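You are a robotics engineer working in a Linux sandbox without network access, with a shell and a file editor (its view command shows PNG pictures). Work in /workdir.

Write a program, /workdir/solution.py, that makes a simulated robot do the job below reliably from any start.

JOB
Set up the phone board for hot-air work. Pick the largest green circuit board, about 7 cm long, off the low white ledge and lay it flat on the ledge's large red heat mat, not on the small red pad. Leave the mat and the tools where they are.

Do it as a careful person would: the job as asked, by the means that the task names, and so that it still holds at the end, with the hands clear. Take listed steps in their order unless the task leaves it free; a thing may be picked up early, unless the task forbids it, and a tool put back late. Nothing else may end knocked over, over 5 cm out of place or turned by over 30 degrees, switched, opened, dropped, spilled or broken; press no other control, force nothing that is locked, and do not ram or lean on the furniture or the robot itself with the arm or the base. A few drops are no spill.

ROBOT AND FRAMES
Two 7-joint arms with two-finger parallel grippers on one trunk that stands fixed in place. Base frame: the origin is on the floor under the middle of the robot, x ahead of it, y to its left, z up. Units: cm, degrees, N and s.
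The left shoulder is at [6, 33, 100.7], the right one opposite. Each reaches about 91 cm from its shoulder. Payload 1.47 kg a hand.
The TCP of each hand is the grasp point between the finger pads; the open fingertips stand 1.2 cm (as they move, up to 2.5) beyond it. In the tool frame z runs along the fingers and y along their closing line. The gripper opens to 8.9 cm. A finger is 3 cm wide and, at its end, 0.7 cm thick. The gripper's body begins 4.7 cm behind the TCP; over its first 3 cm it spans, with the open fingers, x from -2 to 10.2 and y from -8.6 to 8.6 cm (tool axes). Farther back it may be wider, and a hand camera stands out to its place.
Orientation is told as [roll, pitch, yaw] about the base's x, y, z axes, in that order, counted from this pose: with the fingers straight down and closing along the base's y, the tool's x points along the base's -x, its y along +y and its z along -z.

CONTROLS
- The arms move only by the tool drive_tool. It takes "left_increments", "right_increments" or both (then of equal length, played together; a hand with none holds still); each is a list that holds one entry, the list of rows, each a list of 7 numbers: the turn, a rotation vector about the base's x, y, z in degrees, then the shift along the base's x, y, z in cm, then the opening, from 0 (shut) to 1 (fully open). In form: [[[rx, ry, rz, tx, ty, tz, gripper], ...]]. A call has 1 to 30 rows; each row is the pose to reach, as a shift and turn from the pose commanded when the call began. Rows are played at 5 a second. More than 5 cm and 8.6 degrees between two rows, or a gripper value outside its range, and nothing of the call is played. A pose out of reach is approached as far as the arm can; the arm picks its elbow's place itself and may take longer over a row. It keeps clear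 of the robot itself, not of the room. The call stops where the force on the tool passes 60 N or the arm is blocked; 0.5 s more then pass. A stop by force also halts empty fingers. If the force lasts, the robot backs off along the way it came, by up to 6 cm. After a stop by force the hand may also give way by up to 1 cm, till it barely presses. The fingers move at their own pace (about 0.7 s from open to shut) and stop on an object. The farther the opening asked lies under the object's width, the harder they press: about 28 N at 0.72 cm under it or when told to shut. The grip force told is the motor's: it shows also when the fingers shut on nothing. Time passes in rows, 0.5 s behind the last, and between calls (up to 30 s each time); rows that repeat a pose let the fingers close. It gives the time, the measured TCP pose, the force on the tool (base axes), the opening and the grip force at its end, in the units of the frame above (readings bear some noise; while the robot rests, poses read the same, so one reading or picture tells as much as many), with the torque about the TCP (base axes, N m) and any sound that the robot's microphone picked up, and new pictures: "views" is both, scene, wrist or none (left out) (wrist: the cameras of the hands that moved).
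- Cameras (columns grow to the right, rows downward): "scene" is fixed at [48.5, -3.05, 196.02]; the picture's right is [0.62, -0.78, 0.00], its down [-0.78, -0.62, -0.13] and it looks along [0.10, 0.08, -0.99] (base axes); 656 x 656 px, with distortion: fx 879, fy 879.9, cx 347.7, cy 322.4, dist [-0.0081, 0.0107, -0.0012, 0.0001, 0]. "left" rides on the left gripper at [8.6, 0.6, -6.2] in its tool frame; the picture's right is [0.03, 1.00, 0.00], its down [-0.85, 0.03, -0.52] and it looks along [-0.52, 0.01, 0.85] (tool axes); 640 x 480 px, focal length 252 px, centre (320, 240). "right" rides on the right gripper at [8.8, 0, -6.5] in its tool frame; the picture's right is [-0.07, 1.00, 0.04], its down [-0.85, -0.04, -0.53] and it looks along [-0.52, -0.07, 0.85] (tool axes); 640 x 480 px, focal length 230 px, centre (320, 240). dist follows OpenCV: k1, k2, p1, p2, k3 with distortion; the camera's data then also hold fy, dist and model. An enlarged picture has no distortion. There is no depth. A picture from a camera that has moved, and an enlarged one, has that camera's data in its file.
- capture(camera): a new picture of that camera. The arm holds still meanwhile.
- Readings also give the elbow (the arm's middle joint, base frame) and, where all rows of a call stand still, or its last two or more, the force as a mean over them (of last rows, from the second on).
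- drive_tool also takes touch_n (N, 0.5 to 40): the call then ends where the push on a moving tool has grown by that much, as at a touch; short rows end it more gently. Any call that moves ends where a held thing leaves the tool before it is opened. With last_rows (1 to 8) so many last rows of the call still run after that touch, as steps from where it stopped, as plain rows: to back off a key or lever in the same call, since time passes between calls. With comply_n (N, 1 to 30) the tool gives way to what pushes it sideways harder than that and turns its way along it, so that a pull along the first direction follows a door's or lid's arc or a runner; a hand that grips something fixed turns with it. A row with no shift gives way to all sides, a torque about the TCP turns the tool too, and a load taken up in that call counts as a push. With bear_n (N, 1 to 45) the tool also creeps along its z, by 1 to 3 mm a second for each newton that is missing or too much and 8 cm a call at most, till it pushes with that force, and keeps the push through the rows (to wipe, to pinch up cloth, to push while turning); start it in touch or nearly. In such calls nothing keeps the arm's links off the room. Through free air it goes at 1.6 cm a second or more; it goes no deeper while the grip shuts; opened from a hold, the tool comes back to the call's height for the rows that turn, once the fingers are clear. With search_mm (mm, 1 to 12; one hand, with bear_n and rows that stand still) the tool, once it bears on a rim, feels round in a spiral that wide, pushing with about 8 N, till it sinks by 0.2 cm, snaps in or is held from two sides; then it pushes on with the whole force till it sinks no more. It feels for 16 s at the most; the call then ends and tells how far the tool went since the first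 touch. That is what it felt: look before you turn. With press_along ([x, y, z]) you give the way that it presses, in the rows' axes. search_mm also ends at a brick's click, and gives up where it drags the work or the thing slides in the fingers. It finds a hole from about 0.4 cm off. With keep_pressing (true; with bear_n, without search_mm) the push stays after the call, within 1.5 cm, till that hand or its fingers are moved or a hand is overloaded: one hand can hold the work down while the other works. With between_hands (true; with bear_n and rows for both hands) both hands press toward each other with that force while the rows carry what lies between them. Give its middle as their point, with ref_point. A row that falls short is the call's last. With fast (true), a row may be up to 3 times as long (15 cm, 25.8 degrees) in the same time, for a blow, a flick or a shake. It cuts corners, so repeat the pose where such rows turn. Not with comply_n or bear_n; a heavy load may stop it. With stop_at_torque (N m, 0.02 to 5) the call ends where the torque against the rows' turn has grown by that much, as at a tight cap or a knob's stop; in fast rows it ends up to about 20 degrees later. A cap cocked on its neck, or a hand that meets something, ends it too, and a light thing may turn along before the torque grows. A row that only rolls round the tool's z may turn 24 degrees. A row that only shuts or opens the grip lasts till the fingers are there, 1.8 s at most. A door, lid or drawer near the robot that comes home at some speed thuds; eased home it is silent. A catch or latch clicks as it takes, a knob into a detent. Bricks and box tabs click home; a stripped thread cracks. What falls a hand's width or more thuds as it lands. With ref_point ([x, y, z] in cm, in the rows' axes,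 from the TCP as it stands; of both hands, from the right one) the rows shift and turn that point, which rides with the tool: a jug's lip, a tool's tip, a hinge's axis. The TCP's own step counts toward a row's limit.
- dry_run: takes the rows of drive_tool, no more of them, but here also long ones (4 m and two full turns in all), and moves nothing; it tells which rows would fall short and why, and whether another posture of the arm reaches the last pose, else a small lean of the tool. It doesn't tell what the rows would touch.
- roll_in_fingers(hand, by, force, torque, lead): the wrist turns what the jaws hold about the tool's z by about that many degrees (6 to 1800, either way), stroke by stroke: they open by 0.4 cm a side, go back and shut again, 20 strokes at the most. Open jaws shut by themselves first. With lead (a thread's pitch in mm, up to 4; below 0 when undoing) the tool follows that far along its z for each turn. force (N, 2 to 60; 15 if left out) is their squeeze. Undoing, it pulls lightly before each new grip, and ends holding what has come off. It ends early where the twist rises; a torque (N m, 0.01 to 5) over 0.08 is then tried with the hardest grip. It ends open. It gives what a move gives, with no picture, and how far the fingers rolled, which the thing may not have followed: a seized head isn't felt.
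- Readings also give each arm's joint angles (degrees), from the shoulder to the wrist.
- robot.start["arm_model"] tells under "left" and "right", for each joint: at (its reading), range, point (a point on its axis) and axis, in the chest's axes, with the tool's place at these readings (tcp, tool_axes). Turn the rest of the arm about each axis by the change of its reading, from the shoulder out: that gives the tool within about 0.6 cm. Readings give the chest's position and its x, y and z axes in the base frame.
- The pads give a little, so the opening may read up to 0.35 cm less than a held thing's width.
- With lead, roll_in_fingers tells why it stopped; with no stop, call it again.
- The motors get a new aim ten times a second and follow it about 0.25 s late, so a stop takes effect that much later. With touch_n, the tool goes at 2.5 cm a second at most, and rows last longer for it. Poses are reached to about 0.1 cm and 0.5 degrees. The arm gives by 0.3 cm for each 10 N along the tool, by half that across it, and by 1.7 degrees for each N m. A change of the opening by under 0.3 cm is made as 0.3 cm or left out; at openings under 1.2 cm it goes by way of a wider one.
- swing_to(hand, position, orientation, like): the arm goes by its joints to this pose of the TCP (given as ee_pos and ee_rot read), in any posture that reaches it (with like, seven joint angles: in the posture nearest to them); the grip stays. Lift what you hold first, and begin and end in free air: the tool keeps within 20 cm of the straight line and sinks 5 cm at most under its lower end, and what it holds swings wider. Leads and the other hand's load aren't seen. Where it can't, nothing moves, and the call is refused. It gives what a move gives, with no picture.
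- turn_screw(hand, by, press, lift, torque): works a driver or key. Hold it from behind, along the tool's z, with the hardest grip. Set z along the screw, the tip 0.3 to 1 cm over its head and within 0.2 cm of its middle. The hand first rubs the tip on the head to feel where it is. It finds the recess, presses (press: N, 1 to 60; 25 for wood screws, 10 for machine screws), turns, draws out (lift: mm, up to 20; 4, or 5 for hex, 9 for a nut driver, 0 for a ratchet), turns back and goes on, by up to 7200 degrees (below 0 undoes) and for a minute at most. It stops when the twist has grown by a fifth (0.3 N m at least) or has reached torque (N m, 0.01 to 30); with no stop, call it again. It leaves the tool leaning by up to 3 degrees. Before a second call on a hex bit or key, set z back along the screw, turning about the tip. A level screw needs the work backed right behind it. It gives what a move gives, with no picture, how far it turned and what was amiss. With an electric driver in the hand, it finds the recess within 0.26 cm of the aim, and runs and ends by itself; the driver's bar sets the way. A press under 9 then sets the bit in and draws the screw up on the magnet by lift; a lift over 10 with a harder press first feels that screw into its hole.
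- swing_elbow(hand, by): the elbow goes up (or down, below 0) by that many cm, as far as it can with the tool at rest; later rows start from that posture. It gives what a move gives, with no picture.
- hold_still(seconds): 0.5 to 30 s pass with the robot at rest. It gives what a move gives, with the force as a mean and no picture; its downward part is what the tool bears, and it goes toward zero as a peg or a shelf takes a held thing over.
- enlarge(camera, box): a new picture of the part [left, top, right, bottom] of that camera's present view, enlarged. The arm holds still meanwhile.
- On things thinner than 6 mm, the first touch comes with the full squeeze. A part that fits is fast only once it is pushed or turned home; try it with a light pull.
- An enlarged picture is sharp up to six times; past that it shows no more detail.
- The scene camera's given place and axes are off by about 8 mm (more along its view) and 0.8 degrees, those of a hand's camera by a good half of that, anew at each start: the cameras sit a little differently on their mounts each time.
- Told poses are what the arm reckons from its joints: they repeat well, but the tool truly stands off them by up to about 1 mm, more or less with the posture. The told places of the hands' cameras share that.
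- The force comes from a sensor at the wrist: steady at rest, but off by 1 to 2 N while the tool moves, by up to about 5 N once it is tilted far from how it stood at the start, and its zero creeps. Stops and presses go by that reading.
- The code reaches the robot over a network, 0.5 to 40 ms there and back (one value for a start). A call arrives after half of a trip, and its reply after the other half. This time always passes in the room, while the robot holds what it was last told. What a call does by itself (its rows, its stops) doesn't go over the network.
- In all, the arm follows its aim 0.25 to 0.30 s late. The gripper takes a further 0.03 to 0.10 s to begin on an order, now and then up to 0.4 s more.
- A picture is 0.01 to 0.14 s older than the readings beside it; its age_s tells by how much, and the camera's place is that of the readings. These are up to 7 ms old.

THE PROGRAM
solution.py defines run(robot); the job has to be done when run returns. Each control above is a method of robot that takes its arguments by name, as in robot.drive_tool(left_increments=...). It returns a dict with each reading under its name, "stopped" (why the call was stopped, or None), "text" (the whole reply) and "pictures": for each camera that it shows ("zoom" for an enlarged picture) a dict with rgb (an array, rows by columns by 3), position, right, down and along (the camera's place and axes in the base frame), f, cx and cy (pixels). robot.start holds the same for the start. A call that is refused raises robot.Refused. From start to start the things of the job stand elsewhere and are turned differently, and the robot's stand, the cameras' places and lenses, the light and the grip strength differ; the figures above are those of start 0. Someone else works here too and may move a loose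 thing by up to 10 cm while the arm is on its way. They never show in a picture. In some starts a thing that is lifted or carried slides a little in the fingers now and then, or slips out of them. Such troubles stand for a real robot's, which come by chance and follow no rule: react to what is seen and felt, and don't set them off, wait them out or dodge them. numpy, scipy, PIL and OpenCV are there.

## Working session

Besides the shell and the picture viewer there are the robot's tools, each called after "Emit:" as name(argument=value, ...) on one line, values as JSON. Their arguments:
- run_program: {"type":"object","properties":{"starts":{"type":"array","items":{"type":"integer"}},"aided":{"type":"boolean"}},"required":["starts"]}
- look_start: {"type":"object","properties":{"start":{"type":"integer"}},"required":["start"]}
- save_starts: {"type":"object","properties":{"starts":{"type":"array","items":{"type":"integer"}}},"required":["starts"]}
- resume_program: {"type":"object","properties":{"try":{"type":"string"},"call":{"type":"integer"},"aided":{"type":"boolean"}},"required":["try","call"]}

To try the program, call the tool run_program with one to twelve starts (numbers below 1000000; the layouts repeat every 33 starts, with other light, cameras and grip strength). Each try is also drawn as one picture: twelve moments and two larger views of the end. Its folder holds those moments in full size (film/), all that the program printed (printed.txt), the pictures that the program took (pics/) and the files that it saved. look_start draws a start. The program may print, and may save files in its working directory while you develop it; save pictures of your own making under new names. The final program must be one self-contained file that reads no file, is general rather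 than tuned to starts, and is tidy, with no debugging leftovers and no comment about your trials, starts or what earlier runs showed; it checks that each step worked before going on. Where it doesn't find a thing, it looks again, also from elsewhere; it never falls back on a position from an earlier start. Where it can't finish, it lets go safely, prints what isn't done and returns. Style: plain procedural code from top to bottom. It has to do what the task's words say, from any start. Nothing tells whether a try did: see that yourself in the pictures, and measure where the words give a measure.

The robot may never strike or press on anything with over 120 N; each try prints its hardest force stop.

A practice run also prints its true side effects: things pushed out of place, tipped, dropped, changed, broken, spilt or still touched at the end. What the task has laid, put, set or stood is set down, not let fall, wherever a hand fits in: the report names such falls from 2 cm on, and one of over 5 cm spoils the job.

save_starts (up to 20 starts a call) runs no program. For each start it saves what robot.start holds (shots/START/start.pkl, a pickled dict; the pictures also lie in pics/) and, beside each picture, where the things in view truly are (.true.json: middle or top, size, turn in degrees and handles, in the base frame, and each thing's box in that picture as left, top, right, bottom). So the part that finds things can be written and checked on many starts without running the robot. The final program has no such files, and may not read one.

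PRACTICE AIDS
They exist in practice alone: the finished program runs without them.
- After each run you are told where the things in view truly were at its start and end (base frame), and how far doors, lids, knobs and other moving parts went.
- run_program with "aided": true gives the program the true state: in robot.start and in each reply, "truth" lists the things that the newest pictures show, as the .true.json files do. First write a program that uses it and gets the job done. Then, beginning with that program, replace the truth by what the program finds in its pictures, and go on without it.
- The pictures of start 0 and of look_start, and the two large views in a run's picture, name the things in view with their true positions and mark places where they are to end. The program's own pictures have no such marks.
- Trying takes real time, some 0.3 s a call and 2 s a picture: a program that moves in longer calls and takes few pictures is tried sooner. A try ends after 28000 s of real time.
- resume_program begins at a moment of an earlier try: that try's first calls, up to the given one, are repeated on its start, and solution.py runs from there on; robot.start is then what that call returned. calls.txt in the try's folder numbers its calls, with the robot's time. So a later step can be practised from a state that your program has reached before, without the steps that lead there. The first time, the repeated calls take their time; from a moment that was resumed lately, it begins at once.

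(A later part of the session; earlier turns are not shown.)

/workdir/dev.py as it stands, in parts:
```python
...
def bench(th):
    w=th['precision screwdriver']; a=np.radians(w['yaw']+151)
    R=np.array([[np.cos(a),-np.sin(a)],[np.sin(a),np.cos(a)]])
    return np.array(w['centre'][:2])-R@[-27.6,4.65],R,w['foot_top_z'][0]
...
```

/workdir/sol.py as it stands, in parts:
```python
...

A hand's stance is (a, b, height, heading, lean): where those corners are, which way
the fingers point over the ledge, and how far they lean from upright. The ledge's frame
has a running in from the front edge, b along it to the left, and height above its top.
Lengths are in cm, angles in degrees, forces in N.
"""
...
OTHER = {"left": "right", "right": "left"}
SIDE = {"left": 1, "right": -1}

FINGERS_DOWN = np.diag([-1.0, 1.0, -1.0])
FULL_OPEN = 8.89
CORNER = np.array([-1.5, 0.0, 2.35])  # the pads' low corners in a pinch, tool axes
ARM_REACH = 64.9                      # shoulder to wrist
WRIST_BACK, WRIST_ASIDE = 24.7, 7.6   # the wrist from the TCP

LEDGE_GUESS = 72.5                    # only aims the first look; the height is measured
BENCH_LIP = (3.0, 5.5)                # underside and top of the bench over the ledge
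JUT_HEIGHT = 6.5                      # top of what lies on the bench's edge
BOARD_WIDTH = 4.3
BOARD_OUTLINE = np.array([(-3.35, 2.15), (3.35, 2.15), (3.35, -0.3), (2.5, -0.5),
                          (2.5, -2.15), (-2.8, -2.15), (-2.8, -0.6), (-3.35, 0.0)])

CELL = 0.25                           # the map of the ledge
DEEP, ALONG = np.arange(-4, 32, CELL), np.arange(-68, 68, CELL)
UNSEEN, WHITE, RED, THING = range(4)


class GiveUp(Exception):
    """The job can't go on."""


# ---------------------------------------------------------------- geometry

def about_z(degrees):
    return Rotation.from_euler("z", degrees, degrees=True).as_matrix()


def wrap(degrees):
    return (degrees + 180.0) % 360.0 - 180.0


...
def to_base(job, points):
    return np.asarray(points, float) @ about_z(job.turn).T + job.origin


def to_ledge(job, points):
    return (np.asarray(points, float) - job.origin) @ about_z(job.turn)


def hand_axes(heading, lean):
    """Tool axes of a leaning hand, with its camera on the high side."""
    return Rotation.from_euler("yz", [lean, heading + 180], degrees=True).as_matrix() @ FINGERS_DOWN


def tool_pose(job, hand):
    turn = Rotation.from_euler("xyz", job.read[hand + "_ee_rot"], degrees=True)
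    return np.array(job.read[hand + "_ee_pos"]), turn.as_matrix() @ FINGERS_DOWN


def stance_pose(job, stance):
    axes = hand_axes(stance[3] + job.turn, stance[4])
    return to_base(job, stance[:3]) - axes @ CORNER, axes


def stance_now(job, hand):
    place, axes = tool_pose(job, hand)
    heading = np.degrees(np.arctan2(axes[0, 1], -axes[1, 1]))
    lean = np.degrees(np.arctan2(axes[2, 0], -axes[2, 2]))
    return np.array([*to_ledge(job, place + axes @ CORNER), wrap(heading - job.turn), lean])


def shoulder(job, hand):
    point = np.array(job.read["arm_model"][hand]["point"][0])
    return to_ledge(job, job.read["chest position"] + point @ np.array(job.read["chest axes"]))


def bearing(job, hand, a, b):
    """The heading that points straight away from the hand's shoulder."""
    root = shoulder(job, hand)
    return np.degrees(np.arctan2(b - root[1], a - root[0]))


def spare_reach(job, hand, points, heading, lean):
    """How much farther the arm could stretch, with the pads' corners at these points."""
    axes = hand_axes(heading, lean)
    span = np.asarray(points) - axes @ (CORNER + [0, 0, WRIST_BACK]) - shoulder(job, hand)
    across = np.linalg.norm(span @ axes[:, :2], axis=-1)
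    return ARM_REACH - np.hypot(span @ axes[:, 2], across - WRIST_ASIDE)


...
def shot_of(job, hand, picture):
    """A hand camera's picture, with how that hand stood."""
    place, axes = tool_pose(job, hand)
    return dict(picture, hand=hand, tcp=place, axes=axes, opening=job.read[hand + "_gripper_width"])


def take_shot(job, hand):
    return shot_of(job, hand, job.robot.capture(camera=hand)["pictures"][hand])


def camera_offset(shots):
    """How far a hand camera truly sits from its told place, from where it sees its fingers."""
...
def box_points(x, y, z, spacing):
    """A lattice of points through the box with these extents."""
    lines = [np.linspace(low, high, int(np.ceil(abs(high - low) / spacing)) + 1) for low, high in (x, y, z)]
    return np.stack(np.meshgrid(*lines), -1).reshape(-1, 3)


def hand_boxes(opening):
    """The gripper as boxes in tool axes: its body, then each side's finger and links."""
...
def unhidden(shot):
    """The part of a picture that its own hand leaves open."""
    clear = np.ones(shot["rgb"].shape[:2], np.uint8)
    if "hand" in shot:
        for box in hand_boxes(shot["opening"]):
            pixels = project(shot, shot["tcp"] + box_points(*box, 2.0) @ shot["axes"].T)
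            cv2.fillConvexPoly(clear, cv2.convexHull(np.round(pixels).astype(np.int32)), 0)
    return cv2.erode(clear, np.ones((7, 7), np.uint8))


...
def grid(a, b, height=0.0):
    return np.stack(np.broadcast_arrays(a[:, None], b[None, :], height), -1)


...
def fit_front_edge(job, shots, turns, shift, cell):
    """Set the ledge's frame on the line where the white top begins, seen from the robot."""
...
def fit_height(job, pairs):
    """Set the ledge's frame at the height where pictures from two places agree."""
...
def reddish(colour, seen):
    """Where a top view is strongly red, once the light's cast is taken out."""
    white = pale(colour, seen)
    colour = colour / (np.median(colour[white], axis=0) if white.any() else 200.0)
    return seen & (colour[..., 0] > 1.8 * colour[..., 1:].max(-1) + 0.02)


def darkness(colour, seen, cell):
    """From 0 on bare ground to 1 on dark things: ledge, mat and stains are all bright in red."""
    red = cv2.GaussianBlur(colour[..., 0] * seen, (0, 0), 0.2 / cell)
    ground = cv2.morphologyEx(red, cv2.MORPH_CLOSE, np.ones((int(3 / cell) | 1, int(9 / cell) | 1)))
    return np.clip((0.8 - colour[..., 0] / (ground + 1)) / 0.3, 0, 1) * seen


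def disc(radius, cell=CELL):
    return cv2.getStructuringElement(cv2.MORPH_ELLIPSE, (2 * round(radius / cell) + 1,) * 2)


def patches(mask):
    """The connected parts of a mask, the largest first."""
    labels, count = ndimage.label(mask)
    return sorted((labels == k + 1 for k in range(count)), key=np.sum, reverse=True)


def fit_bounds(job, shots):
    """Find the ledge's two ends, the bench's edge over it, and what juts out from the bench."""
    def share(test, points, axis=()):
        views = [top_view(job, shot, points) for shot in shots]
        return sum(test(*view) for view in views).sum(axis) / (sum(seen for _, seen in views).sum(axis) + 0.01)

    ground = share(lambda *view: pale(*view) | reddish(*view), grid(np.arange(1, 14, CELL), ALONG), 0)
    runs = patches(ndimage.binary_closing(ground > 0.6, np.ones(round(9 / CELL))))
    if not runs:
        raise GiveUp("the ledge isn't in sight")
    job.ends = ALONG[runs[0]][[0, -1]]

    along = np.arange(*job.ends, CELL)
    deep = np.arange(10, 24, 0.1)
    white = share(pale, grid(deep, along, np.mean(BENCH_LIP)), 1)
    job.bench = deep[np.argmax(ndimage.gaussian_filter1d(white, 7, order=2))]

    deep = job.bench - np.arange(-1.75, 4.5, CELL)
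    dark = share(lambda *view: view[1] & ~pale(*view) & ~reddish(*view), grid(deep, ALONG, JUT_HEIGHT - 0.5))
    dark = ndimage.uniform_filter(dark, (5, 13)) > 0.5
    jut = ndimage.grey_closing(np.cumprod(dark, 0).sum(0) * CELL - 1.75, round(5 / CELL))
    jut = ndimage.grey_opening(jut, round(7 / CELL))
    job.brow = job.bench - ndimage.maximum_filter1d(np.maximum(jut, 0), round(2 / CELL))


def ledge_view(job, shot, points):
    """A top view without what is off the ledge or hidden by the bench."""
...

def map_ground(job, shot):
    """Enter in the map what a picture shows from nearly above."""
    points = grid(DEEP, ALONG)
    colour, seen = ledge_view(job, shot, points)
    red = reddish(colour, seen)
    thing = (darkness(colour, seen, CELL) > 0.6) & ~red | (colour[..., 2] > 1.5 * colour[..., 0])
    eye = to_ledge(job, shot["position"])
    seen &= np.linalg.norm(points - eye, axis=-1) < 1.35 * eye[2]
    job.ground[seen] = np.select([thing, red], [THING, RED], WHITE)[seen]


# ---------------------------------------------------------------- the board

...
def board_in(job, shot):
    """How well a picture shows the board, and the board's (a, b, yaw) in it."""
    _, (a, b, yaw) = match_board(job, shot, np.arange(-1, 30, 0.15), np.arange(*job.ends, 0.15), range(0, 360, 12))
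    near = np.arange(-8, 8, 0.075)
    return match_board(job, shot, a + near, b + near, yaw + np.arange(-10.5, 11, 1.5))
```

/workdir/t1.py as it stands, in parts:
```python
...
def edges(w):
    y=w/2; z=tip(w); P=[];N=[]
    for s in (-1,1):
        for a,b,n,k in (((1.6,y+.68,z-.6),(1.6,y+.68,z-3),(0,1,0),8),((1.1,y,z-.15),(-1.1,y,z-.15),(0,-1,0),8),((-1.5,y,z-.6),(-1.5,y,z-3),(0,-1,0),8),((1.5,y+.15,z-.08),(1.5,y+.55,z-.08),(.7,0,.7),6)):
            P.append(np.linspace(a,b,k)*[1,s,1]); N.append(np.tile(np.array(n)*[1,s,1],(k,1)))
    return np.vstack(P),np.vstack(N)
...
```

```bash
cd /workdir && python - <<'E'
s=open('src/1_head.py').read()
s=s.replace('''A hand's stance is (a, b, height, heading, lean): where those corners are, which way
the fingers point over the ledge, and how far they lean from upright. The ledge's frame
has a running in from the front edge, b along it to the left, and height above its top.
''','''A hand's stance is (a, b, height, heading, lean, roll): where those corners are, which
way the fingers point over the ledge, how far they lean from upright, and how far the
hand is rolled about them. In the ledge's frame a runs in from the front edge, b along
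it to the left, and the height counts from its top. The board's place is (a, b, yaw).
''')
i=s.index('def hand_axes'); j=s.index('def tool_pose')
s=s[:i]+'''def hand_axes(heading, lean, roll):
    """Tool axes of a leaning hand; unless it is rolled, its camera is on the high side."""
    return Rotation.from_euler("ZYZ", [heading + 180, lean, roll], degrees=True).as_matrix() @ FINGERS_DOWN


'''+s[j:]
i=s.index('def stance_pose'); j=s.index('def shoulder')
s=s[:i]+'''def stance_pose(job, stance):
    axes = about_z(job.turn) @ hand_axes(*stance[3:])
    return to_base(job, stance[:3]) - axes @ CORNER, axes


def stance_now(job, hand):
    place, axes = tool_pose(job, hand)
    heading, lean, roll = Rotation.from_matrix(axes @ FINGERS_DOWN).as_euler("ZYZ", degrees=True)
    return np.array([*to_ledge(job, place + axes @ CORNER), wrap(heading - 180 - job.turn), lean, roll])


def raised(stance, height):
    return stance + np.array([0, 0, height, 0, 0, 0])


def drawn_back(stance):
    """The stance from which the fingers come in along their own length."""
    along = hand_axes(*stance[3:])[:, 2]
    return raised(stance, SKIM) + [*(along / along[2] * (HOVER - SKIM)), 0, 0, 0]


'''+s[j:]
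s=s.replace('''def spare_reach(job, hand, points, heading, lean):''','''def spare_reach(job, hand, points, angles):''').replace('''    axes = hand_axes(heading, lean)
    span''','''    axes = hand_axes(*angles)
    span''')
i=s.index('FINGERS_DOWN = '); j=s.index('class GiveUp')
s=s[:i]+'''FINGERS_DOWN = np.diag([-1.0, 1.0, -1.0])
FULL_OPEN = 8.89
CORNER = np.array([-1.5, 0.0, 2.35])  # the pads' low corners in a pinch, tool axes
ARM_REACH = 64.9                      # shoulder to wrist
WRIST_BACK, WRIST_ASIDE = 24.7, 7.6   # the wrist from the TCP
UPPER_HAND = [((7.3, 11.3), (-1.7, 1.7), (-10.3, -6.7)), ((-5.9, -3.4), (-2.5, 2.5), (-12.8, -8.8)),
              ((-4.0, 4.0), (-5.3, 5.3), (-30.0, -8.0))]

LEDGE_GUESS = 72.5                    # only aims the first look; the height is measured
BENCH_LIP = (3.0, 5.5)                # underside and top of the bench over the ledge
JUT_HEIGHT, GEAR_HEIGHT = 6.5, 17.0   # tops of what lies on the bench's edge and stands behind it
PAD_HEIGHT, TOOL_HEIGHT = 0.7, 2.0    # tops of what lies on the ledge
BOARD_WIDTH = 4.3
BOARD_OUTLINE = np.array([(-3.35, 2.15), (3.35, 2.15), (3.35, -0.3), (2.5, -0.5),
                          (2.5, -2.15), (-2.8, -2.15), (-2.8, -0.6), (-3.35, 0.0)])

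SKIM, HOVER, TRAVEL = 0.8, 2.8, 7.0   # heights of the fingers
LANE = 6.5                            # how far in from the front edge the hands go along the ledge
STRADDLE = BOARD_WIDTH + 1.5          # the opening round the board
MAT_MARGIN = 4.0                      # of the board's middle from the mat's edges

CELL = 0.25                           # the map of the ledge
DEEP, ALONG = np.arange(-4, 32, CELL), np.arange(-80, 80, CELL)
UNSEEN, WHITE, RED, THING = range(4)


'''+s[j:]
open('src/1_head.py','w').write(s)

s=open('src/4_map.py').read()
i=s.index('def patches'); j=s.index('def fit_bounds')
s=s[:i]+'''def closed(mask, radius):
    return cv2.morphologyEx(np.uint8(mask), cv2.MORPH_CLOSE, disc(radius)) > 0


def patches(mask, least):
    """The connected parts of a mask from this size on, the largest first."""
    labels, _ = ndimage.label(mask)
    sizes = np.bincount(labels.ravel())[1:] * CELL ** mask.ndim
    return [labels == k + 1 for k in np.argsort(-sizes) if sizes[k] >= least]


'''+s[j:]
s=s.replace("np.ones(round(9 / CELL))))","np.ones(round(9 / CELL))), 30)")
i=s.index('def map_ground'); j=s.index('# ---------------------------------------------------------------- the board')
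s=s[:i]+'''def under_board(board, margin):
    """The map's cells under the board and round it."""
    local = (grid(DEEP, ALONG) - [*board[:2], 0]) @ about_z(board[2])
    return (abs(local[..., :2]) < BOARD_OUTLINE.max(0) + margin).all(-1)


def map_ground(job, shot, slant=2.0):
    """Enter in the map what a picture shows within so many times its camera's height."""
    points = grid(DEEP, ALONG)
    colour, seen = ledge_view(job, shot, points)
    red = reddish(colour, seen)
    thing = (darkness(colour, seen, CELL) > 0.6) & ~red | (colour[..., 2] > 1.5 * colour[..., 0])
    eye = to_ledge(job, shot["position"])
    seen &= (np.linalg.norm(points - eye, axis=-1) < slant * eye[2]) & (points[..., 0] < job.bench)
    job.ground[seen] = np.select([thing, red], [THING, RED], WHITE)[seen]


def distance_to(mask):
    mask = np.broadcast_to(mask, (len(DEEP), len(ALONG)))
    return np.minimum(cv2.distanceTransform(np.uint8(~mask), cv2.DIST_L2, 5), 1000) * CELL


def read_map(job):
    """Tell the mat, which is the largest red patch, from bare ledge and from what is in the way."""
    reds = patches(job.ground == RED, 10)
    if not reds or reds[0].sum() * CELL ** 2 < 110:
        raise GiveUp("the large red mat isn't in sight")
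    red = np.any(reds, 0)
    things = closed((job.ground == THING) | closed(red, 1.0) & ~red & (job.ground != UNSEEN), 0.5)
    things = np.any([np.zeros_like(red)] + patches(things, 2.5), 0)
    sheet = np.zeros(red.shape, np.uint8)
    cv2.fillConvexPoly(sheet, cv2.convexHull(cv2.findNonZero(np.uint8(reds[0]))), 1)
    job.mat_depth = distance_to(sheet == 0)
    job.mat_room = distance_to(~closed(reds[0], 0.5) | things)
    job.bare_room = distance_to(things | red | (job.ground == UNSEEN))
    job.from_things, job.from_red = distance_to(things), distance_to(red)
    deep = DEEP[:, None]
    job.obstacles = [(job.from_things, 0, TOOL_HEIGHT),
                     (distance_to(red & ~reds[0]), 0, PAD_HEIGHT),
                     (distance_to(deep > job.bench), *BENCH_LIP),
                     (distance_to((deep > job.brow) & (job.brow < job.bench)), BENCH_LIP[1], JUT_HEIGHT),
                     (distance_to(ALONG > job.ends[1] + 10), -100, 100),
                     (distance_to(deep > job.bench + 2.5), BENCH_LIP[1], GEAR_HEIGHT)]


'''+s[j:]
open('src/4_map.py','w').write(s)

s=open('src/3_see.py').read()
s=s.replace('''    return dict(picture, hand=hand, tcp=place, axes=axes, opening=job.read[hand + "_gripper_width"])''','''    boxes = hand_boxes(job.read[hand + "_gripper_width"])
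    if holds(job, hand):
        boxes.append(((-6.0, 3.0), (-2.6, 2.6), (0.0, 2.0)))
    return dict(picture, hand=hand, tcp=place, axes=axes, boxes=boxes)''').replace('''for box in hand_boxes(shot["opening"]):''','''for box in shot["boxes"]:''').replace("with how that hand stood.","with how that hand stood and what of it was in the way.")
open('src/3_see.py','w').write(s)
E
cat > src/2_motion.py <<'E'

# ---------------------------------------------------------------- motion

def increments(hand, rows):
    rows = [[float(v) for v in row[:6]] + [float(np.clip(row[6] / FULL_OPEN, 0, 1))] for row in rows]
    return {hand + "_increments": [rows]}


def drive(job, hand, rows, **options):
    """Play rows, their opening in cm, with one hand; gives why they were stopped, or None."""
    job.read.update(job.robot.drive_tool(**increments(hand, rows), **options))
    job.opening[hand] = rows[-1][6]
    return job.read["stopped"]


def row_to(job, hand, stance):
    place, axes = tool_pose(job, hand)
    goal, goal_axes = stance_pose(job, stance)
    return [*Rotation.from_matrix(goal_axes @ axes.T).as_rotvec(degrees=True), *(goal - place), job.opening[hand]]


def move(job, hand, stances, step=3.0, **options):
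    """Go through these stances in straight lines; gives why it was stopped, or None."""
    path = [stance_now(job, hand)]
    for stance in stances:
        change = stance - path[-1]
        count = max(np.linalg.norm(change[:3]), abs(change[3:]).sum() / 2.5, 0.01) / step
        path += list(np.linspace(path[-1], stance, int(np.ceil(count)) + 1)[1:])
    for first in range(1, len(path), 29):
        rows = [row_to(job, hand, stance) for stance in path[first:first + 29]]
        stopped = drive(job, hand, rows + rows[-1:], **options)
        if stopped:
            return stopped
    return None


def can_follow(job, hand, stances):
    """Whether the arm, from its present posture, gets through these stances."""
    legs = zip([stance_now(job, hand)] + stances, stances)
    rows = [row_to(job, hand, stance) for leg in legs for stance in np.linspace(*leg, 4)[1:]]
    return hand + " hand would fall short" not in job.robot.dry_run(**increments(hand, rows))


def free_way(job, hand, goal):
    """An empty hand's way to a stance: over the tools and in front of the bench."""
    start = stance_now(job, hand)
    if np.linalg.norm((goal - start) / [2, 2, 2, 10, 10, 10]) < 1:
        return [goal]
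    return [np.array([min(end[0], LANE), end[1], max(end[2], TRAVEL), *end[3:]]) for end in (start, goal)] + [goal]


def travel(job, hand, goal, opening):
    """Take an empty hand to a stance; gives whether it got there."""
    job.opening[hand] = opening
    move(job, hand, free_way(job, hand, goal))
    return np.linalg.norm((goal - stance_now(job, hand)) / [1, 1, 1, 5, 5, 5]) < 1


def holds(job, hand):
    return job.read[hand + "_grasp_force"] > 0.5 and job.opening[hand] > BOARD_WIDTH - 1


def ready_hand(job, hand):
    """Swing a hand, high over the ledge, to mid-range wrist joints with its camera outward."""
    place = to_ledge(job, tool_pose(job, hand)[0])
    for back, aside, height in ((0, 0, 24), (0, 8, 28), (8, 0, 28), (8, 14, 32), (-6, 0, 32)):
        a, b = place[0] - back, place[1] + SIDE[hand] * aside
        goal, axes = stance_pose(job, [a, b, height, bearing(job, hand, a, b), 10, 0])
        angles = Rotation.from_matrix(axes @ FINGERS_DOWN).as_euler("xyz", degrees=True)
        try:
            job.read.update(job.robot.swing_to(hand=hand, position=goal.tolist(), orientation=angles.tolist(),
                                               like=[*job.read[hand + "_joint angles"][:4], 0, 50, 0]))
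        except job.robot.Refused:
            continue
        if not job.read["stopped"]:
            return
    raise GiveUp("the %s hand can't turn its camera to the ledge" % hand)

E
cat > src/5_plan.py <<'E'

# ---------------------------------------------------------------- choosing stances

def value_at(field, points):
    index = np.round((points[..., :2] - [DEEP[0], ALONG[0]]) / CELL).astype(int)
    return field[np.clip(index[..., 0], 0, len(DEEP) - 1), np.clip(index[..., 1], 0, len(ALONG) - 1)]


def ledge_spots(job):
    return grid(np.arange(3, job.bench - 2, 1.0), np.arange(*job.ends, 1.0)).reshape(-1, 3)


def board_points(spots, yaw):
    """Points all over a board that lies at each of these spots."""
    x, y = BOARD_OUTLINE.max(0)
    return spots[..., None, :] + box_points((-x, x), (-y, y), (0, 0), 1.0) @ about_z(yaw).T


def leeway(job, hand, spots, angles, opening, limit=1.5):
    """What a hand at each spot has to spare in reach, wrist turn and room, up to a limit."""
    spare = spare_reach(job, hand, spots, angles)
    twist = abs(wrap(angles[0] + angles[2] - bearing(job, hand, spots[:, 0], spots[:, 1])))
    least = np.min([(spare - 1.5) / 3, np.maximum((44 - spare) / 8, 0.1), (130 - twist) / 30], 0)
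    least = np.minimum(least, np.minimum(limit, (115 - abs(angles[0])) / 15))
    parts = [box_points(*box, 1.2) for box in hand_boxes(opening)] + [box_points(*box, 4.0) for box in UPPER_HAND]
    possible = least > 0
    points = spots[possible, None] + (np.vstack(parts) - CORNER) @ hand_axes(*angles).T
    for distance, low, high in job.obstacles:
        gap = np.maximum(np.maximum(low - SKIM - points[..., 2], points[..., 2] - high), 0)
        least[possible] = np.minimum(least[possible], np.hypot(value_at(distance, points), gap).min(-1) - 0.5)
    return least


def best_of(spots, angles, spare, merit):
    """The best of the spots with something to spare, as a list of at most one (score, stance)."""
    score = np.where(spare > 0, spare + merit, -np.inf)
    return [(score.max(), np.array([*spots[score.argmax()], *angles]))] if (spare > 0).any() else []


def ranked(options):
    return [option[1] for option in sorted(options, key=lambda option: -option[0])[:12]]


def look_stances(job, hand, eye, leans):
    """Stances that bring the hand's camera to this place, or as near to it as the arm allows."""
    eyes = eye + np.arange(0, 0.5, 0.03)[:, None] * (shoulder(job, hand) - eye) * [1, 1, 0]
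    options = []
    for lean in leans:
        for heading in range(-75, 76, 15):
            angles = (heading, lean, 0)
            spots = eyes - hand_axes(*angles) @ ([8.7, 0.0, -6.3] - CORNER)
            merit = -0.5 * np.linalg.norm(eyes - eye, axis=1) - 0.01 * abs(heading) - 0.02 * abs(lean - leans[0])
            options += best_of(spots, angles, leeway(job, hand, spots, angles, FULL_OPEN), merit)
    return ranked(options)


def pinch_stances(job, hand, board, best_lean):
    """Stances with the pads on either side of the board's long edges."""
    shifts = np.array([0, -0.5, 0.5, -1, 1])
    spots = [*board[:2], 0] + shifts[:, None] * about_z(board[2])[:, 0]
    options = []
    for heading in wrap(board[2] + np.array([0, 180])):
        for lean in (24, 28, 32, 36):
            spare = leeway(job, hand, spots, (heading, lean, 0), STRADDLE, 0.6)
            options += best_of(spots, (heading, lean, 0), spare, -0.3 * abs(shifts) - 0.03 * abs(lean - best_lean))
    return ranked(options)


def laying_stances(job, hand, pinch):
    """Stances that lay the board well inside the mat or, from the far hand, where the near one gets it."""
    spots = ledge_spots(job)
    options = []
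    for heading in range(-90, 91, 10):
        angles = (heading, pinch[4], 0)
        if hand == job.near_hand:
            depth = value_at(job.mat_depth, spots) - MAT_MARGIN
            room = value_at(job.mat_room, board_points(spots, heading)).min(-1) - 0.8
            spare, merit = np.minimum(np.minimum(room, depth), 1.5), 0.4 * depth
        else:
            room = value_at(job.bare_room, board_points(spots, heading)).min(-1) - 1.0
            spare = leeway(job, job.near_hand, spots, (heading, 28, 0), STRADDLE, np.minimum(room, 1.8)) - 0.3
            merit = -0.02 * np.linalg.norm(spots - pinch[:3], axis=1)
        spare = leeway(job, hand, spots, angles, STRADDLE, spare)
        options += best_of(spots, angles, spare, merit - 0.004 * abs(heading - pinch[3]))
    return ranked(options)


def carrying_way(job, start, goal):
    """The held board's way: over the ledge throughout, and only as high as the tools demand."""
    ends = [stance * [1, 1, 0, 1, 1, 1] for stance in (start, goal)]
    lane = [np.array([LANE, *end[1:]]) for end in ends if np.linalg.norm(goal[:2] - start[:2]) > 8]
    way = [ends[0], *lane, ends[1]]
    passed = np.vstack([np.linspace(*leg, 50) for leg in zip(way, way[1:])])
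    height = SKIM + (TOOL_HEIGHT if value_at(job.from_things, passed).min() < 5.5 else PAD_HEIGHT)
    return [raised(stance, height) for stance in way]


def slide_shift(job, board):
    """The shortest clear shift to a place where the board can be pinched, or None."""
    spots, middle = ledge_spots(job), np.array([*board[:2], 0])
    on_mat = value_at(job.mat_depth, middle) > 2
    room = value_at(job.mat_room if on_mat else job.bare_room, board_points(spots, board[2])).min(-1) - 0.8
    spare = np.max([leeway(job, hand, spots, (wrap(board[2] + half), 28, 0), STRADDLE, np.minimum(room, 1.5))
                    for hand in HANDS for half in (0, 180)], 0)
    blocked = ((job.from_things == 0) | (job.from_red == 0) & ~on_mat) & ~under_board(board, 0.3)
    swept = board_points(np.linspace(middle, spots, 10), board[2])
    length = np.linalg.norm(spots - middle, axis=1)
    merit = -0.12 * length - 40 * value_at(blocked, swept).mean((0, 2))
    goals = ranked(best_of(spots, (), np.where(length > 2, spare, 0), merit))
    return goals[0] - middle if goals else None


def slide_stances(job, hand, board, shift):
    """Stances with the nearly shut fingers on the board's top, as near its middle as they get."""
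    local = box_points((-2.7, 2.7), (-1.5, 1.5), (0, 0), 0.4)
    spots = [*board[:2], 0.2] + local @ about_z(board[2]).T
    options = []
    for heading in range(-60, 61, 15):
        for lean in (35, 45, 55):
            angles = (heading, lean, 0)
            spare = leeway(job, hand, spots + shift, angles, 1.4, leeway(job, hand, spots, angles, 1.4, 0.4))
            merit = -0.5 * np.linalg.norm(local, axis=1) - 0.002 * abs(heading) - 0.005 * abs(lean - 45)
            options += best_of(spots, angles, spare, merit)
    return ranked(options)

E
cat > src/6_act.py <<'E'

# ---------------------------------------------------------------- looking

def make_room(job, hand, places):
    """Take the other hand out of this arm's way to these places."""
    idle = OTHER[hand]
    swept = np.vstack([np.linspace(shoulder(job, hand)[:2], place[:2], 20) for place in places])
    now = stance_now(job, idle)
    if np.linalg.norm(swept - now[:2], axis=1).min() > 30 and now[2] > TRAVEL:
        return
    options = []
    for heading in range(-80, 81, 10):
        spots = shoulder(job, idle) * [1, 1, 0] + np.outer([44, 50, 56, 62], about_z(heading)[:, 0]) + [0, 0, 20]
        apart = np.linalg.norm(swept - spots[:, None, :2], axis=-1).min(1)
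        merit = 0.3 * np.minimum(apart, 36) - 0.02 * np.linalg.norm(spots - now[:3], axis=1)
        options += best_of(spots, (heading, 10, 0), leeway(job, idle, spots, (heading, 10, 0), FULL_OPEN), merit)
    go_to_first(job, idle, ranked(options))


def go_to_first(job, hand, stances):
    """Take an empty hand to the first of these stances that it gets to; gives whether there was one."""
    return any(can_follow(job, hand, free_way(job, hand, stance)) and travel(job, hand, stance, FULL_OPEN)
               for stance in stances)


def spot_board(job, shots):
    """The board as the best of these pictures shows it, or None; the map is brought up to date."""
    score, board = max((board_in(job, shot) for shot in shots), key=lambda found: found[0])
    for slant in (2.0, 1.25):
        for shot in shots:
            map_ground(job, shot, slant)
    if score > 0.45:
        job.ground[under_board(board, 0.6) & (job.ground != RED)] = WHITE
    read_map(job)
    return board if score > 0.45 else None


def survey(job, height):
    """Measure and map the ledge from two places with each hand; gives the board if it shows."""
    pairs = []
    for hand in HANDS:
        pair = []
        for b in (12, 29):
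            eye = np.array([8, SIDE[hand] * b, height])
            make_room(job, hand, [eye])
            go_to_first(job, hand, look_stances(job, hand, eye, (20, 10, 30, 40)))
            pair.append(take_shot(job, hand))
        job.offset[hand] = camera_offset(pair + [job.first_shots[hand]])
        pairs.append(pair)
    shots = pairs[0] + pairs[1]
    fit_height(job, pairs)
    fit_front_edge(job, shots, np.arange(-6, 6.1, 0.25), 5, 0.2)
    fit_bounds(job, shots)
    job.ground = np.full((len(DEEP), len(ALONG)), UNSEEN)
    board = spot_board(job, shots)
    mat = grid(DEEP, ALONG)[job.mat_depth > 0].mean(0)
    job.near_hand = min(HANDS, key=lambda hand: np.linalg.norm(mat - shoulder(job, hand)))
    return board


def search(job, near):
    """Look for the board from above and, lower down, under the bench; nearest to this b first."""
    for b in [near] + sorted(np.linspace(job.ends[0] + 10, job.ends[1] - 14, 4), key=lambda b: abs(b - near)):
        for a, height, leans in ((7, 24, (20, 10, 30, 40)), (-5, 17, (55, 45, 35))):
            eye = np.array([a, min(b, job.ends[1] - 10), height])
            hand = min(HANDS, key=lambda hand: abs(np.linalg.norm((eye - shoulder(job, hand))[:2]) - 58))
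            make_room(job, hand, [eye])
            go_to_first(job, hand, look_stances(job, hand, eye, leans))
            board = spot_board(job, [take_shot(job, hand)])
            if board is not None:
                return board
    raise GiveUp("the board isn't to be seen on the ledge")


def lies_on_mat(job, board):
    """Whether the board is well inside the mat's edges and rests on no tool."""
    middle = np.array([*board[:2], 0])
    points = board_points(middle, board[2])
    return (value_at(job.mat_depth, middle) > MAT_MARGIN - 0.3 and value_at(job.mat_depth, points).min() > 0
            and value_at(job.from_things, points).min() > 0.8)


# ---------------------------------------------------------------- handling the board

def touch_down(job, hand):
    """Lower the hand till it touches; gives whether it did."""
    stance = stance_now(job, hand)
    return bool(move(job, hand, [raised(stance, -min(stance[2] + 1.2, 5))], step=0.2, touch_n=3))


def come_down(job, hand, stance):
    """Bring the fingers in from their hover and down to a touch; gives whether nothing was in the way."""
    return not move(job, hand, [raised(stance, SKIM)], step=0.5, touch_n=5) and touch_down(job, hand)


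def draw_back(job, hand):
    stance = stance_now(job, hand)
    move(job, hand, [raised(stance, SKIM), drawn_back(stance)], step=0.7)


def let_go(job, hand):
    """Set down what the hand holds, open it and draw it back."""
    if holds(job, hand):
        touch_down(job, hand)
    drive(job, hand, [[0] * 6 + [opening] for opening in (BOARD_WIDTH + 0.5, STRADDLE, STRADDLE)])
    draw_back(job, hand)


def pinch(job, hand):
    """Bear on the ground and close in steps, a little farther each time, till the pads hold lightly."""
    openings = [BOARD_WIDTH + 1.0] * 3
    for grip in BOARD_WIDTH - np.array([0.07, 0.1, 0.12, 0.15, 0.17, 0.2]):
        openings += [grip + 0.7] * 3 + [grip + 0.35] * 3 + [grip] * 4
        stopped = drive(job, hand, [[0] * 6 + [opening] for opening in openings], bear_n=4, press_along=[0, 0, -1])
        if not stopped and job.read[hand + "_grasp_force"] > 3:
            return True
        openings = []
    return False


def carry(job, hand, way):
    """Take the held board through these stances; gives whether it is still held at their end."""
    return not move(job, hand, way[:1], step=0.4) and not move(job, hand, way[1:], step=2.0) and holds(job, hand)


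def first_way(job, hand, start, lead):
    """The best way to lay the board from this stance that the arm can follow, or None."""
    ways = (carrying_way(job, start, goal) for goal in laying_stances(job, hand, start))
    return next((way for way in ways if can_follow(job, hand, lead + way + [raised(way[-1], -way[-1][2])])), None)


def pick_and_lay(job, hand, stance):
    """From a hover over the board: pinch it, carry it, look at the place again and set it down."""
    way = first_way(job, hand, stance, [stance])
    if way is None:
        raise GiveUp("the %s hand reaches no clear place to lay the board" % hand)
    if come_down(job, hand, stance) and pinch(job, hand) and carry(job, hand, way) and hand == job.near_hand:
        map_ground(job, take_shot(job, hand))
        read_map(job)
        if not lies_on_mat(job, way[-1][[0, 1, 3]]):
            carry(job, hand, first_way(job, hand, way[-1], []) or [])
    let_go(job, hand)


def slide(job, hand, stance, shift):
    """From a hover over the board: bear on its top and draw it along."""
    if come_down(job, hand, stance):
        for part in [shift / 2] * 2:
            shifts = np.linspace(0, about_z(job.turn) @ part, min(int(np.linalg.norm(part) / 0.3) + 2, 27))
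            rows = [[0, 0, 0, *step, job.opening[hand]] for step in [shifts[0]] * 2 + list(shifts)]
            if drive(job, hand, rows, bear_n=4, press_along=[0, 0, -1]):
                break
    draw_back(job, hand)


def hover_at(job, hand, stances, opening, places):
    """Hover before the first of these stances that the arm gets to; gives that stance, or None."""
    if stances:
        make_room(job, hand, places + stances[:1])
    for stance in stances:
        way = free_way(job, hand, drawn_back(stance)) + [stance]
        if can_follow(job, hand, way) and travel(job, hand, drawn_back(stance), opening):
            return stance
    return None


def approach(job, board, misses):
    """Bring a hand over the board. Gives the hand, its stance and, where it has to slide the board, the shift."""
    hands = (job.near_hand, OTHER[job.near_hand])
    for hand in hands if misses % 4 < 3 else ():
        stances = pinch_stances(job, hand, board, (28, 32, 24)[misses % 4])
        goals = laying_stances(job, hand, stances[0]) if stances else []
        stance = hover_at(job, hand, stances, STRADDLE, goals[:1]) if goals else None
        if stance is not None:
            return hand, stance, None
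    shift = slide_shift(job, board)
    for hand in hands if shift is not None else ():
        stance = hover_at(job, hand, slide_stances(job, hand, board, shift), 1.4, [])
        if stance is not None:
            return hand, stance, shift
    raise GiveUp("neither hand gets at the board where it lies")


# ---------------------------------------------------------------- the job

def lay_board_on_mat(job):
    pictures = job.robot.start["pictures"]
    job.first_shots = {hand: shot_of(job, hand, pictures[hand]) for hand in HANDS}
    fit_front_edge(job, [pictures["scene"], *job.first_shots.values()], np.arange(-70.0, 71, 2), 30, 0.5)
    for hand in HANDS:
        ready_hand(job, hand)
    try:
        board = survey(job, 26)
    except GiveUp:
        board = survey(job, 36)

    misses, last_b = 0, 0.0
    for _ in range(30):
        if board is None:
            board = search(job, last_b)
        last_b = board[1]
        if lies_on_mat(job, board):
            eye = np.array([LANE, min(last_b, job.ends[1] - 10), 28])
            go_to_first(job, job.near_hand, look_stances(job, job.near_hand, eye, (20, 10, 30, 40)))
            board = spot_board(job, [take_shot(job, job.near_hand)])
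            if board is not None and lies_on_mat(job, board):
                return
            continue

        hand, stance, shift = approach(job, board, misses)
        aimed_at, board = board, spot_board(job, [take_shot(job, hand)])
        if board is None and shift is not None:
            board = aimed_at
        if board is None:
            continue
        off = np.array([*(board - aimed_at)[:2], 0, wrap(2 * (board[2] - aimed_at[2])) / 2, 0, 0])
        if np.linalg.norm(off[:2]) > 0.6 or abs(off[3]) > 7:
            continue

        if shift is None:
            pick_and_lay(job, hand, stance + off)
        else:
            slide(job, hand, stance, shift)
        board = spot_board(job, [take_shot(job, hand)])
        moved = board is None or np.linalg.norm((board - aimed_at)[:2]) > 1.5
        misses = 0 if moved else misses + 1
    raise GiveUp("the board kept slipping from the fingers")


def run(robot):
    job = SimpleNamespace(robot=robot, read=dict(robot.start), turn=0.0, origin=np.array([55.0, 0.0, LEDGE_GUESS]),
                          offset={hand: np.zeros(3) for hand in HANDS}, opening=dict.fromkeys(HANDS, FULL_OPEN),
                          obstacles=[])
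    try:
        lay_board_on_mat(job)
        print("The board lies flat on the large red mat.")
    except (GiveUp, robot.Refused) as reason:
        print("Not done: the board isn't laid on the mat, because %s." % reason)
        for hand in HANDS:
            if to_ledge(job, tool_pose(job, hand)[0])[2] < TRAVEL:
                let_go(job, hand)
E
cat > trace.py <<'E'


import pickle as _pk, time as _tm
_L=[]; _S=[]
def _f(x):
    if isinstance(x,np.ndarray): return str(np.round(x,1).tolist()) if x.size<8 else 'arr'
    if isinstance(x,(float,np.floating)): return '%.2f'%x
    if isinstance(x,tuple): return '('+' '.join(map(_f,x))+')'
    if isinstance(x,list): return '[%d]'%len(x)+(_f(x[-1]) if x else '')
    if isinstance(x,(dict,SimpleNamespace)): return ''
    return str(x)[:70]
def _w(n):
    f=globals()[n]
    def g(*a,**k):
        t=_tm.process_time(); r=f(*a,**k); job=a[0]; ex=''
        globals()['_J']=job
        if n=='take_shot': _S.append(r); return r
        if n=='can_follow' and r: return r
        if n=='drive':
            if not r and 'bear_n' not in k: return r
            ex='w %.2f/%.2f f %.1f at %s F %s'%(job.opening[a[1]],job.read[a[1]+'_gripper_width'],job.read[a[1]+'_grasp_force'],np.round(stance_now(job,a[1])[:3],2),np.round(job.read[a[1]+'_force'])); a=a[:2]; r0=r and r[:25]
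        if n=='carry': ex='f %.1f'%job.read[a[1]+'_grasp_force']
        if n=='travel': ex='elbow %s'%np.round(to_ledge(job,job.read[a[1]+'_elbow']))
        if n=='board_in': ex='shot %d'%(len(_S)-1)
        if n=='survey': ex='z %.2f turn %.1f ends %s bench %.1f'%(job.origin[2],job.turn,job.ends,job.bench)
        _L.append('%5.1f %s %s -> %s %s'%(job.read['time'],n,' '.join(map(_f,a[1:])),_f(r0 if n=='drive' else r),ex)); return r
    globals()[n]=g
for _n in 'take_shot can_follow drive travel board_in survey search lies_on_mat pinch carry approach slide_shift'.split(): _w(_n)
_run=run
def run(robot):
    try: _run(robot)
    finally:
        open('log.txt','w').write('\n'.join(_L)+'\n')
        d={k:v for k,v in vars(_J).items() if k!='robot'}
        _pk.dump(dict(job=d,shots=_S),open('data.pkl','wb'))
E
cat > build.sh <<'E'
cd /workdir; cat src/[1-6]*.py > sol.py; if [ "$1" = final ]; then cp sol.py solution.py; else cat sol.py trace.py $1 > solution.py; fi; python -m pyflakes sol.py 2>/dev/null; python -c "import sol"
E
sh build.sh; wc -l sol.py
```

```text
874 sol.py
```

Emit:
run_program(starts=[2,13])

```text
start 2: the program ran to its end; ended at 203 s after 108 calls; force stops 0; side effects: none; picture: runs/011_start2/film.png
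truly, at the start (base frame, cm): donor board middle [60.9, -9.4, 73.0], turned 1.0 degrees; worn heat mat top [65.7, 27.1, 73.0], turned -89.0 degrees; precision screwdriver middle [63.4, 2.5, 73.7], turned -150.0 degrees; warmer dial middle [79.2, -7.1, 83.4], turned to 0.0 degrees (shut 0.0, open 270.0); clear wrapper film middle [70.6, -1.9, 73.1], its own corners [[66.8, 0.8, 73.5], [68.3, -6.0, 72.8], [74.4, -4.6, 72.8], [72.9, 2.1, 73.6]], 100% lying open; warmer power switch middle [79.7, -2.5, 83.5], turned to -0.0 degrees (shut 0.0, open 24.0); opened phone middle [75.4, 1.0, 78.7], turned -89.0 degrees; UV curing lamp middle [82.2, -30.1, 82.7], turned -89.0 degrees; red laminating pad middle [71.1, 6.6, 73.1], turned -68.0 degrees; charger power switch middle [90.4, -15.9, 80.2], turned to -0.0 degrees (shut 0.0, open 24.0); scratched circuit board middle [78.9, -42.7, 78.4], turned -81.0 degrees; screen warmer middle [91.1, -1.7, 83.6], turned -89.0 degrees; old toothbrush middle [68.4, 19.8, 73.7], turned -127.0 degrees; blue port board middle [77.4, 24.2, 78.6], turned -33.0 degrees; SIM reader flex cable middle [78.1, 21.0, 78.6], turned 40.0 degrees; cell charger middle [96.1, -17.4, 80.3], turned -89.0 degrees
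truly, at the end (base frame, cm): donor board middle [65.2, 28.3, 73.2], turned -1.0 degrees; worn heat mat top [65.9, 27.1, 73.0], turned -89.0 degrees; old toothbrush middle [68.5, 19.8, 73.7], turned -127.0 degrees; blue port board middle [77.4, 24.2, 78.6], turned -33.0 degrees; SIM reader flex cable middle [78.1, 21.0, 78.6], turned 40.0 degrees; camera bracket middle [84.4, 34.5, 78.8], turned -73.0 degrees; scratched circuit board middle [78.9, -42.7, 78.4], turned -81.0 degrees; display label card middle [84.7, 18.8, 78.6], turned -21.0 degrees; red laminating pad middle [71.1, 6.6, 73.1], turned -68.0 degrees; buzzer module middle [81.6, 45.1, 78.9], turned -74.0 degrees; light sensor board middle [86.7, 32.2, 78.6], turned -59.0 degrees; precision screwdriver middle [63.4, 2.5, 73.7], turned -150.0 degrees; black SIM tray middle [87.5, 22.2, 78.7], turned -2.0 degrees; used paper wipe middle [87.3, 38.0, 78.7], its own corners [[84.7, 40.8, 78.6], [87.0, 34.3, 78.6], [89.8, 35.3, 78.6], [87.6, 41.8, 78.6]], 100% lying open; headphone jack board middle [82.1, 48.4, 78.6], turned -38.0 degrees; blue SIM tray middle [89.5, 25.1, 78.7], turned -12.0 degrees
truly, parts that move: warmer dial turns from 0 (shut) to 270 (open) degrees: 0 at the start, 0 to 0 on the way, 0 at the end; warmer power switch turns from 0 (shut) to 24 (open) degrees: -0 at the start, -0 to -0 on the way, -0 at the end; charger power switch turns from 0 (shut) to 24 (open) degrees: -0 at the start, -0 to -0 on the way, -0 at the end
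The board lies flat on the large red mat.

start 13: the program ran to its end; ended at 86 s after 52 calls; force stops 0; side effects: none; picture: runs/011_start13/film.png
truly, at the start (base frame, cm): donor board middle [72.5, -31.3, 72.4], turned -174.0 degrees; worn heat mat top [71.4, 28.5, 72.4], turned 73.0 degrees; precision screwdriver middle [66.2, -2.2, 73.1], turned -147.0 degrees; warmer dial middle [82.4, -11.0, 82.8], turned to 0.0 degrees (shut 0.0, open 270.0); clear wrapper film middle [73.5, -6.3, 72.4], its own corners [[69.6, -3.8, 72.9], [71.5, -10.5, 72.2], [77.5, -8.9, 72.2], [75.6, -2.2, 73.0]], 100% lying open; warmer power switch middle [82.7, -6.5, 82.9], turned to -0.0 degrees (shut 0.0, open 24.0); opened phone middle [78.3, -3.1, 78.1], turned -87.0 degrees; UV start key middle [86.2, -37.8, 86.7], slid to -0.0 (shut 0.0, open 0.2); UV curing lamp middle [86.5, -33.9, 82.1], turned -87.0 degrees; red laminating pad middle [73.7, 2.3, 72.5], turned -66.0 degrees; charger power switch middle [93.9, -19.4, 79.6], turned to -0.0 degrees (shut 0.0, open 24.0); scratched circuit board middle [83.8, -46.6, 77.8], turned -79.0 degrees; screen warmer middle [94.0, -5.1, 83.0], turned -87.0 degrees; blue port board middle [79.1, 20.1, 78.0], turned -31.0 degrees; SIM reader flex cable middle [80.1, 17.0, 78.0], turned 43.0 degrees; cell charger middle [99.7, -20.6, 79.7], turned -87.0 degrees
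truly, at the end (base frame, cm): donor board middle [67.6, 23.2, 72.6], turned 144.0 degrees; worn heat mat top [71.5, 28.5, 72.4], turned 73.0 degrees; blue port board middle [79.1, 20.1, 78.0], turned -31.0 degrees; SIM reader flex cable middle [80.1, 17.0, 78.0], turned 43.0 degrees; old toothbrush middle [71.2, 36.2, 73.1], turned 35.0 degrees; camera bracket middle [85.7, 30.7, 78.2], turned -71.0 degrees; red laminating pad middle [73.7, 2.3, 72.5], turned -66.0 degrees; display label card middle [86.6, 15.0, 78.0], turned -19.0 degrees; precision screwdriver middle [66.2, -2.2, 73.1], turned -147.0 degrees; buzzer module middle [82.4, 41.1, 78.3], turned -72.0 degrees; black SIM tray middle [89.3, 18.5, 78.1], turned 0.0 degrees; scratched circuit board middle [83.8, -46.6, 77.8], turned -79.0 degrees; used paper wipe middle [88.3, 34.4, 78.1], its own corners [[85.6, 37.0, 78.0], [88.2, 30.6, 78.0], [91.0, 31.8, 78.0], [88.5, 38.2, 78.0]], 100% lying open; UV start key middle [86.2, -37.8, 86.7], slid to -0.0 (shut 0.0, open 0.2); blue SIM tray middle [91.2, 21.5, 78.1], turned -10.0 degrees; headphone jack board middle [82.7, 44.4, 78.0], turned -36.0 degrees
truly, parts that move: warmer dial turns from 0 (shut) to 270 (open) degrees: 0 at the start, 0 to 0 on the way, 0 at the end; warmer power switch turns from 0 (shut) to 24 (open) degrees: -0 at the start, -0 to -0 on the way, -0 at the end; UV start key slides from 0 (shut) to 2 (open) mm: -0 at the start, -0 to -0 on the way, -0 at the end; charger power switch turns from 0 (shut) to 24 (open) degrees: -0 at the start, -0 to -0 on the way, -0 at the end
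The board lies flat on the large red mat.
```

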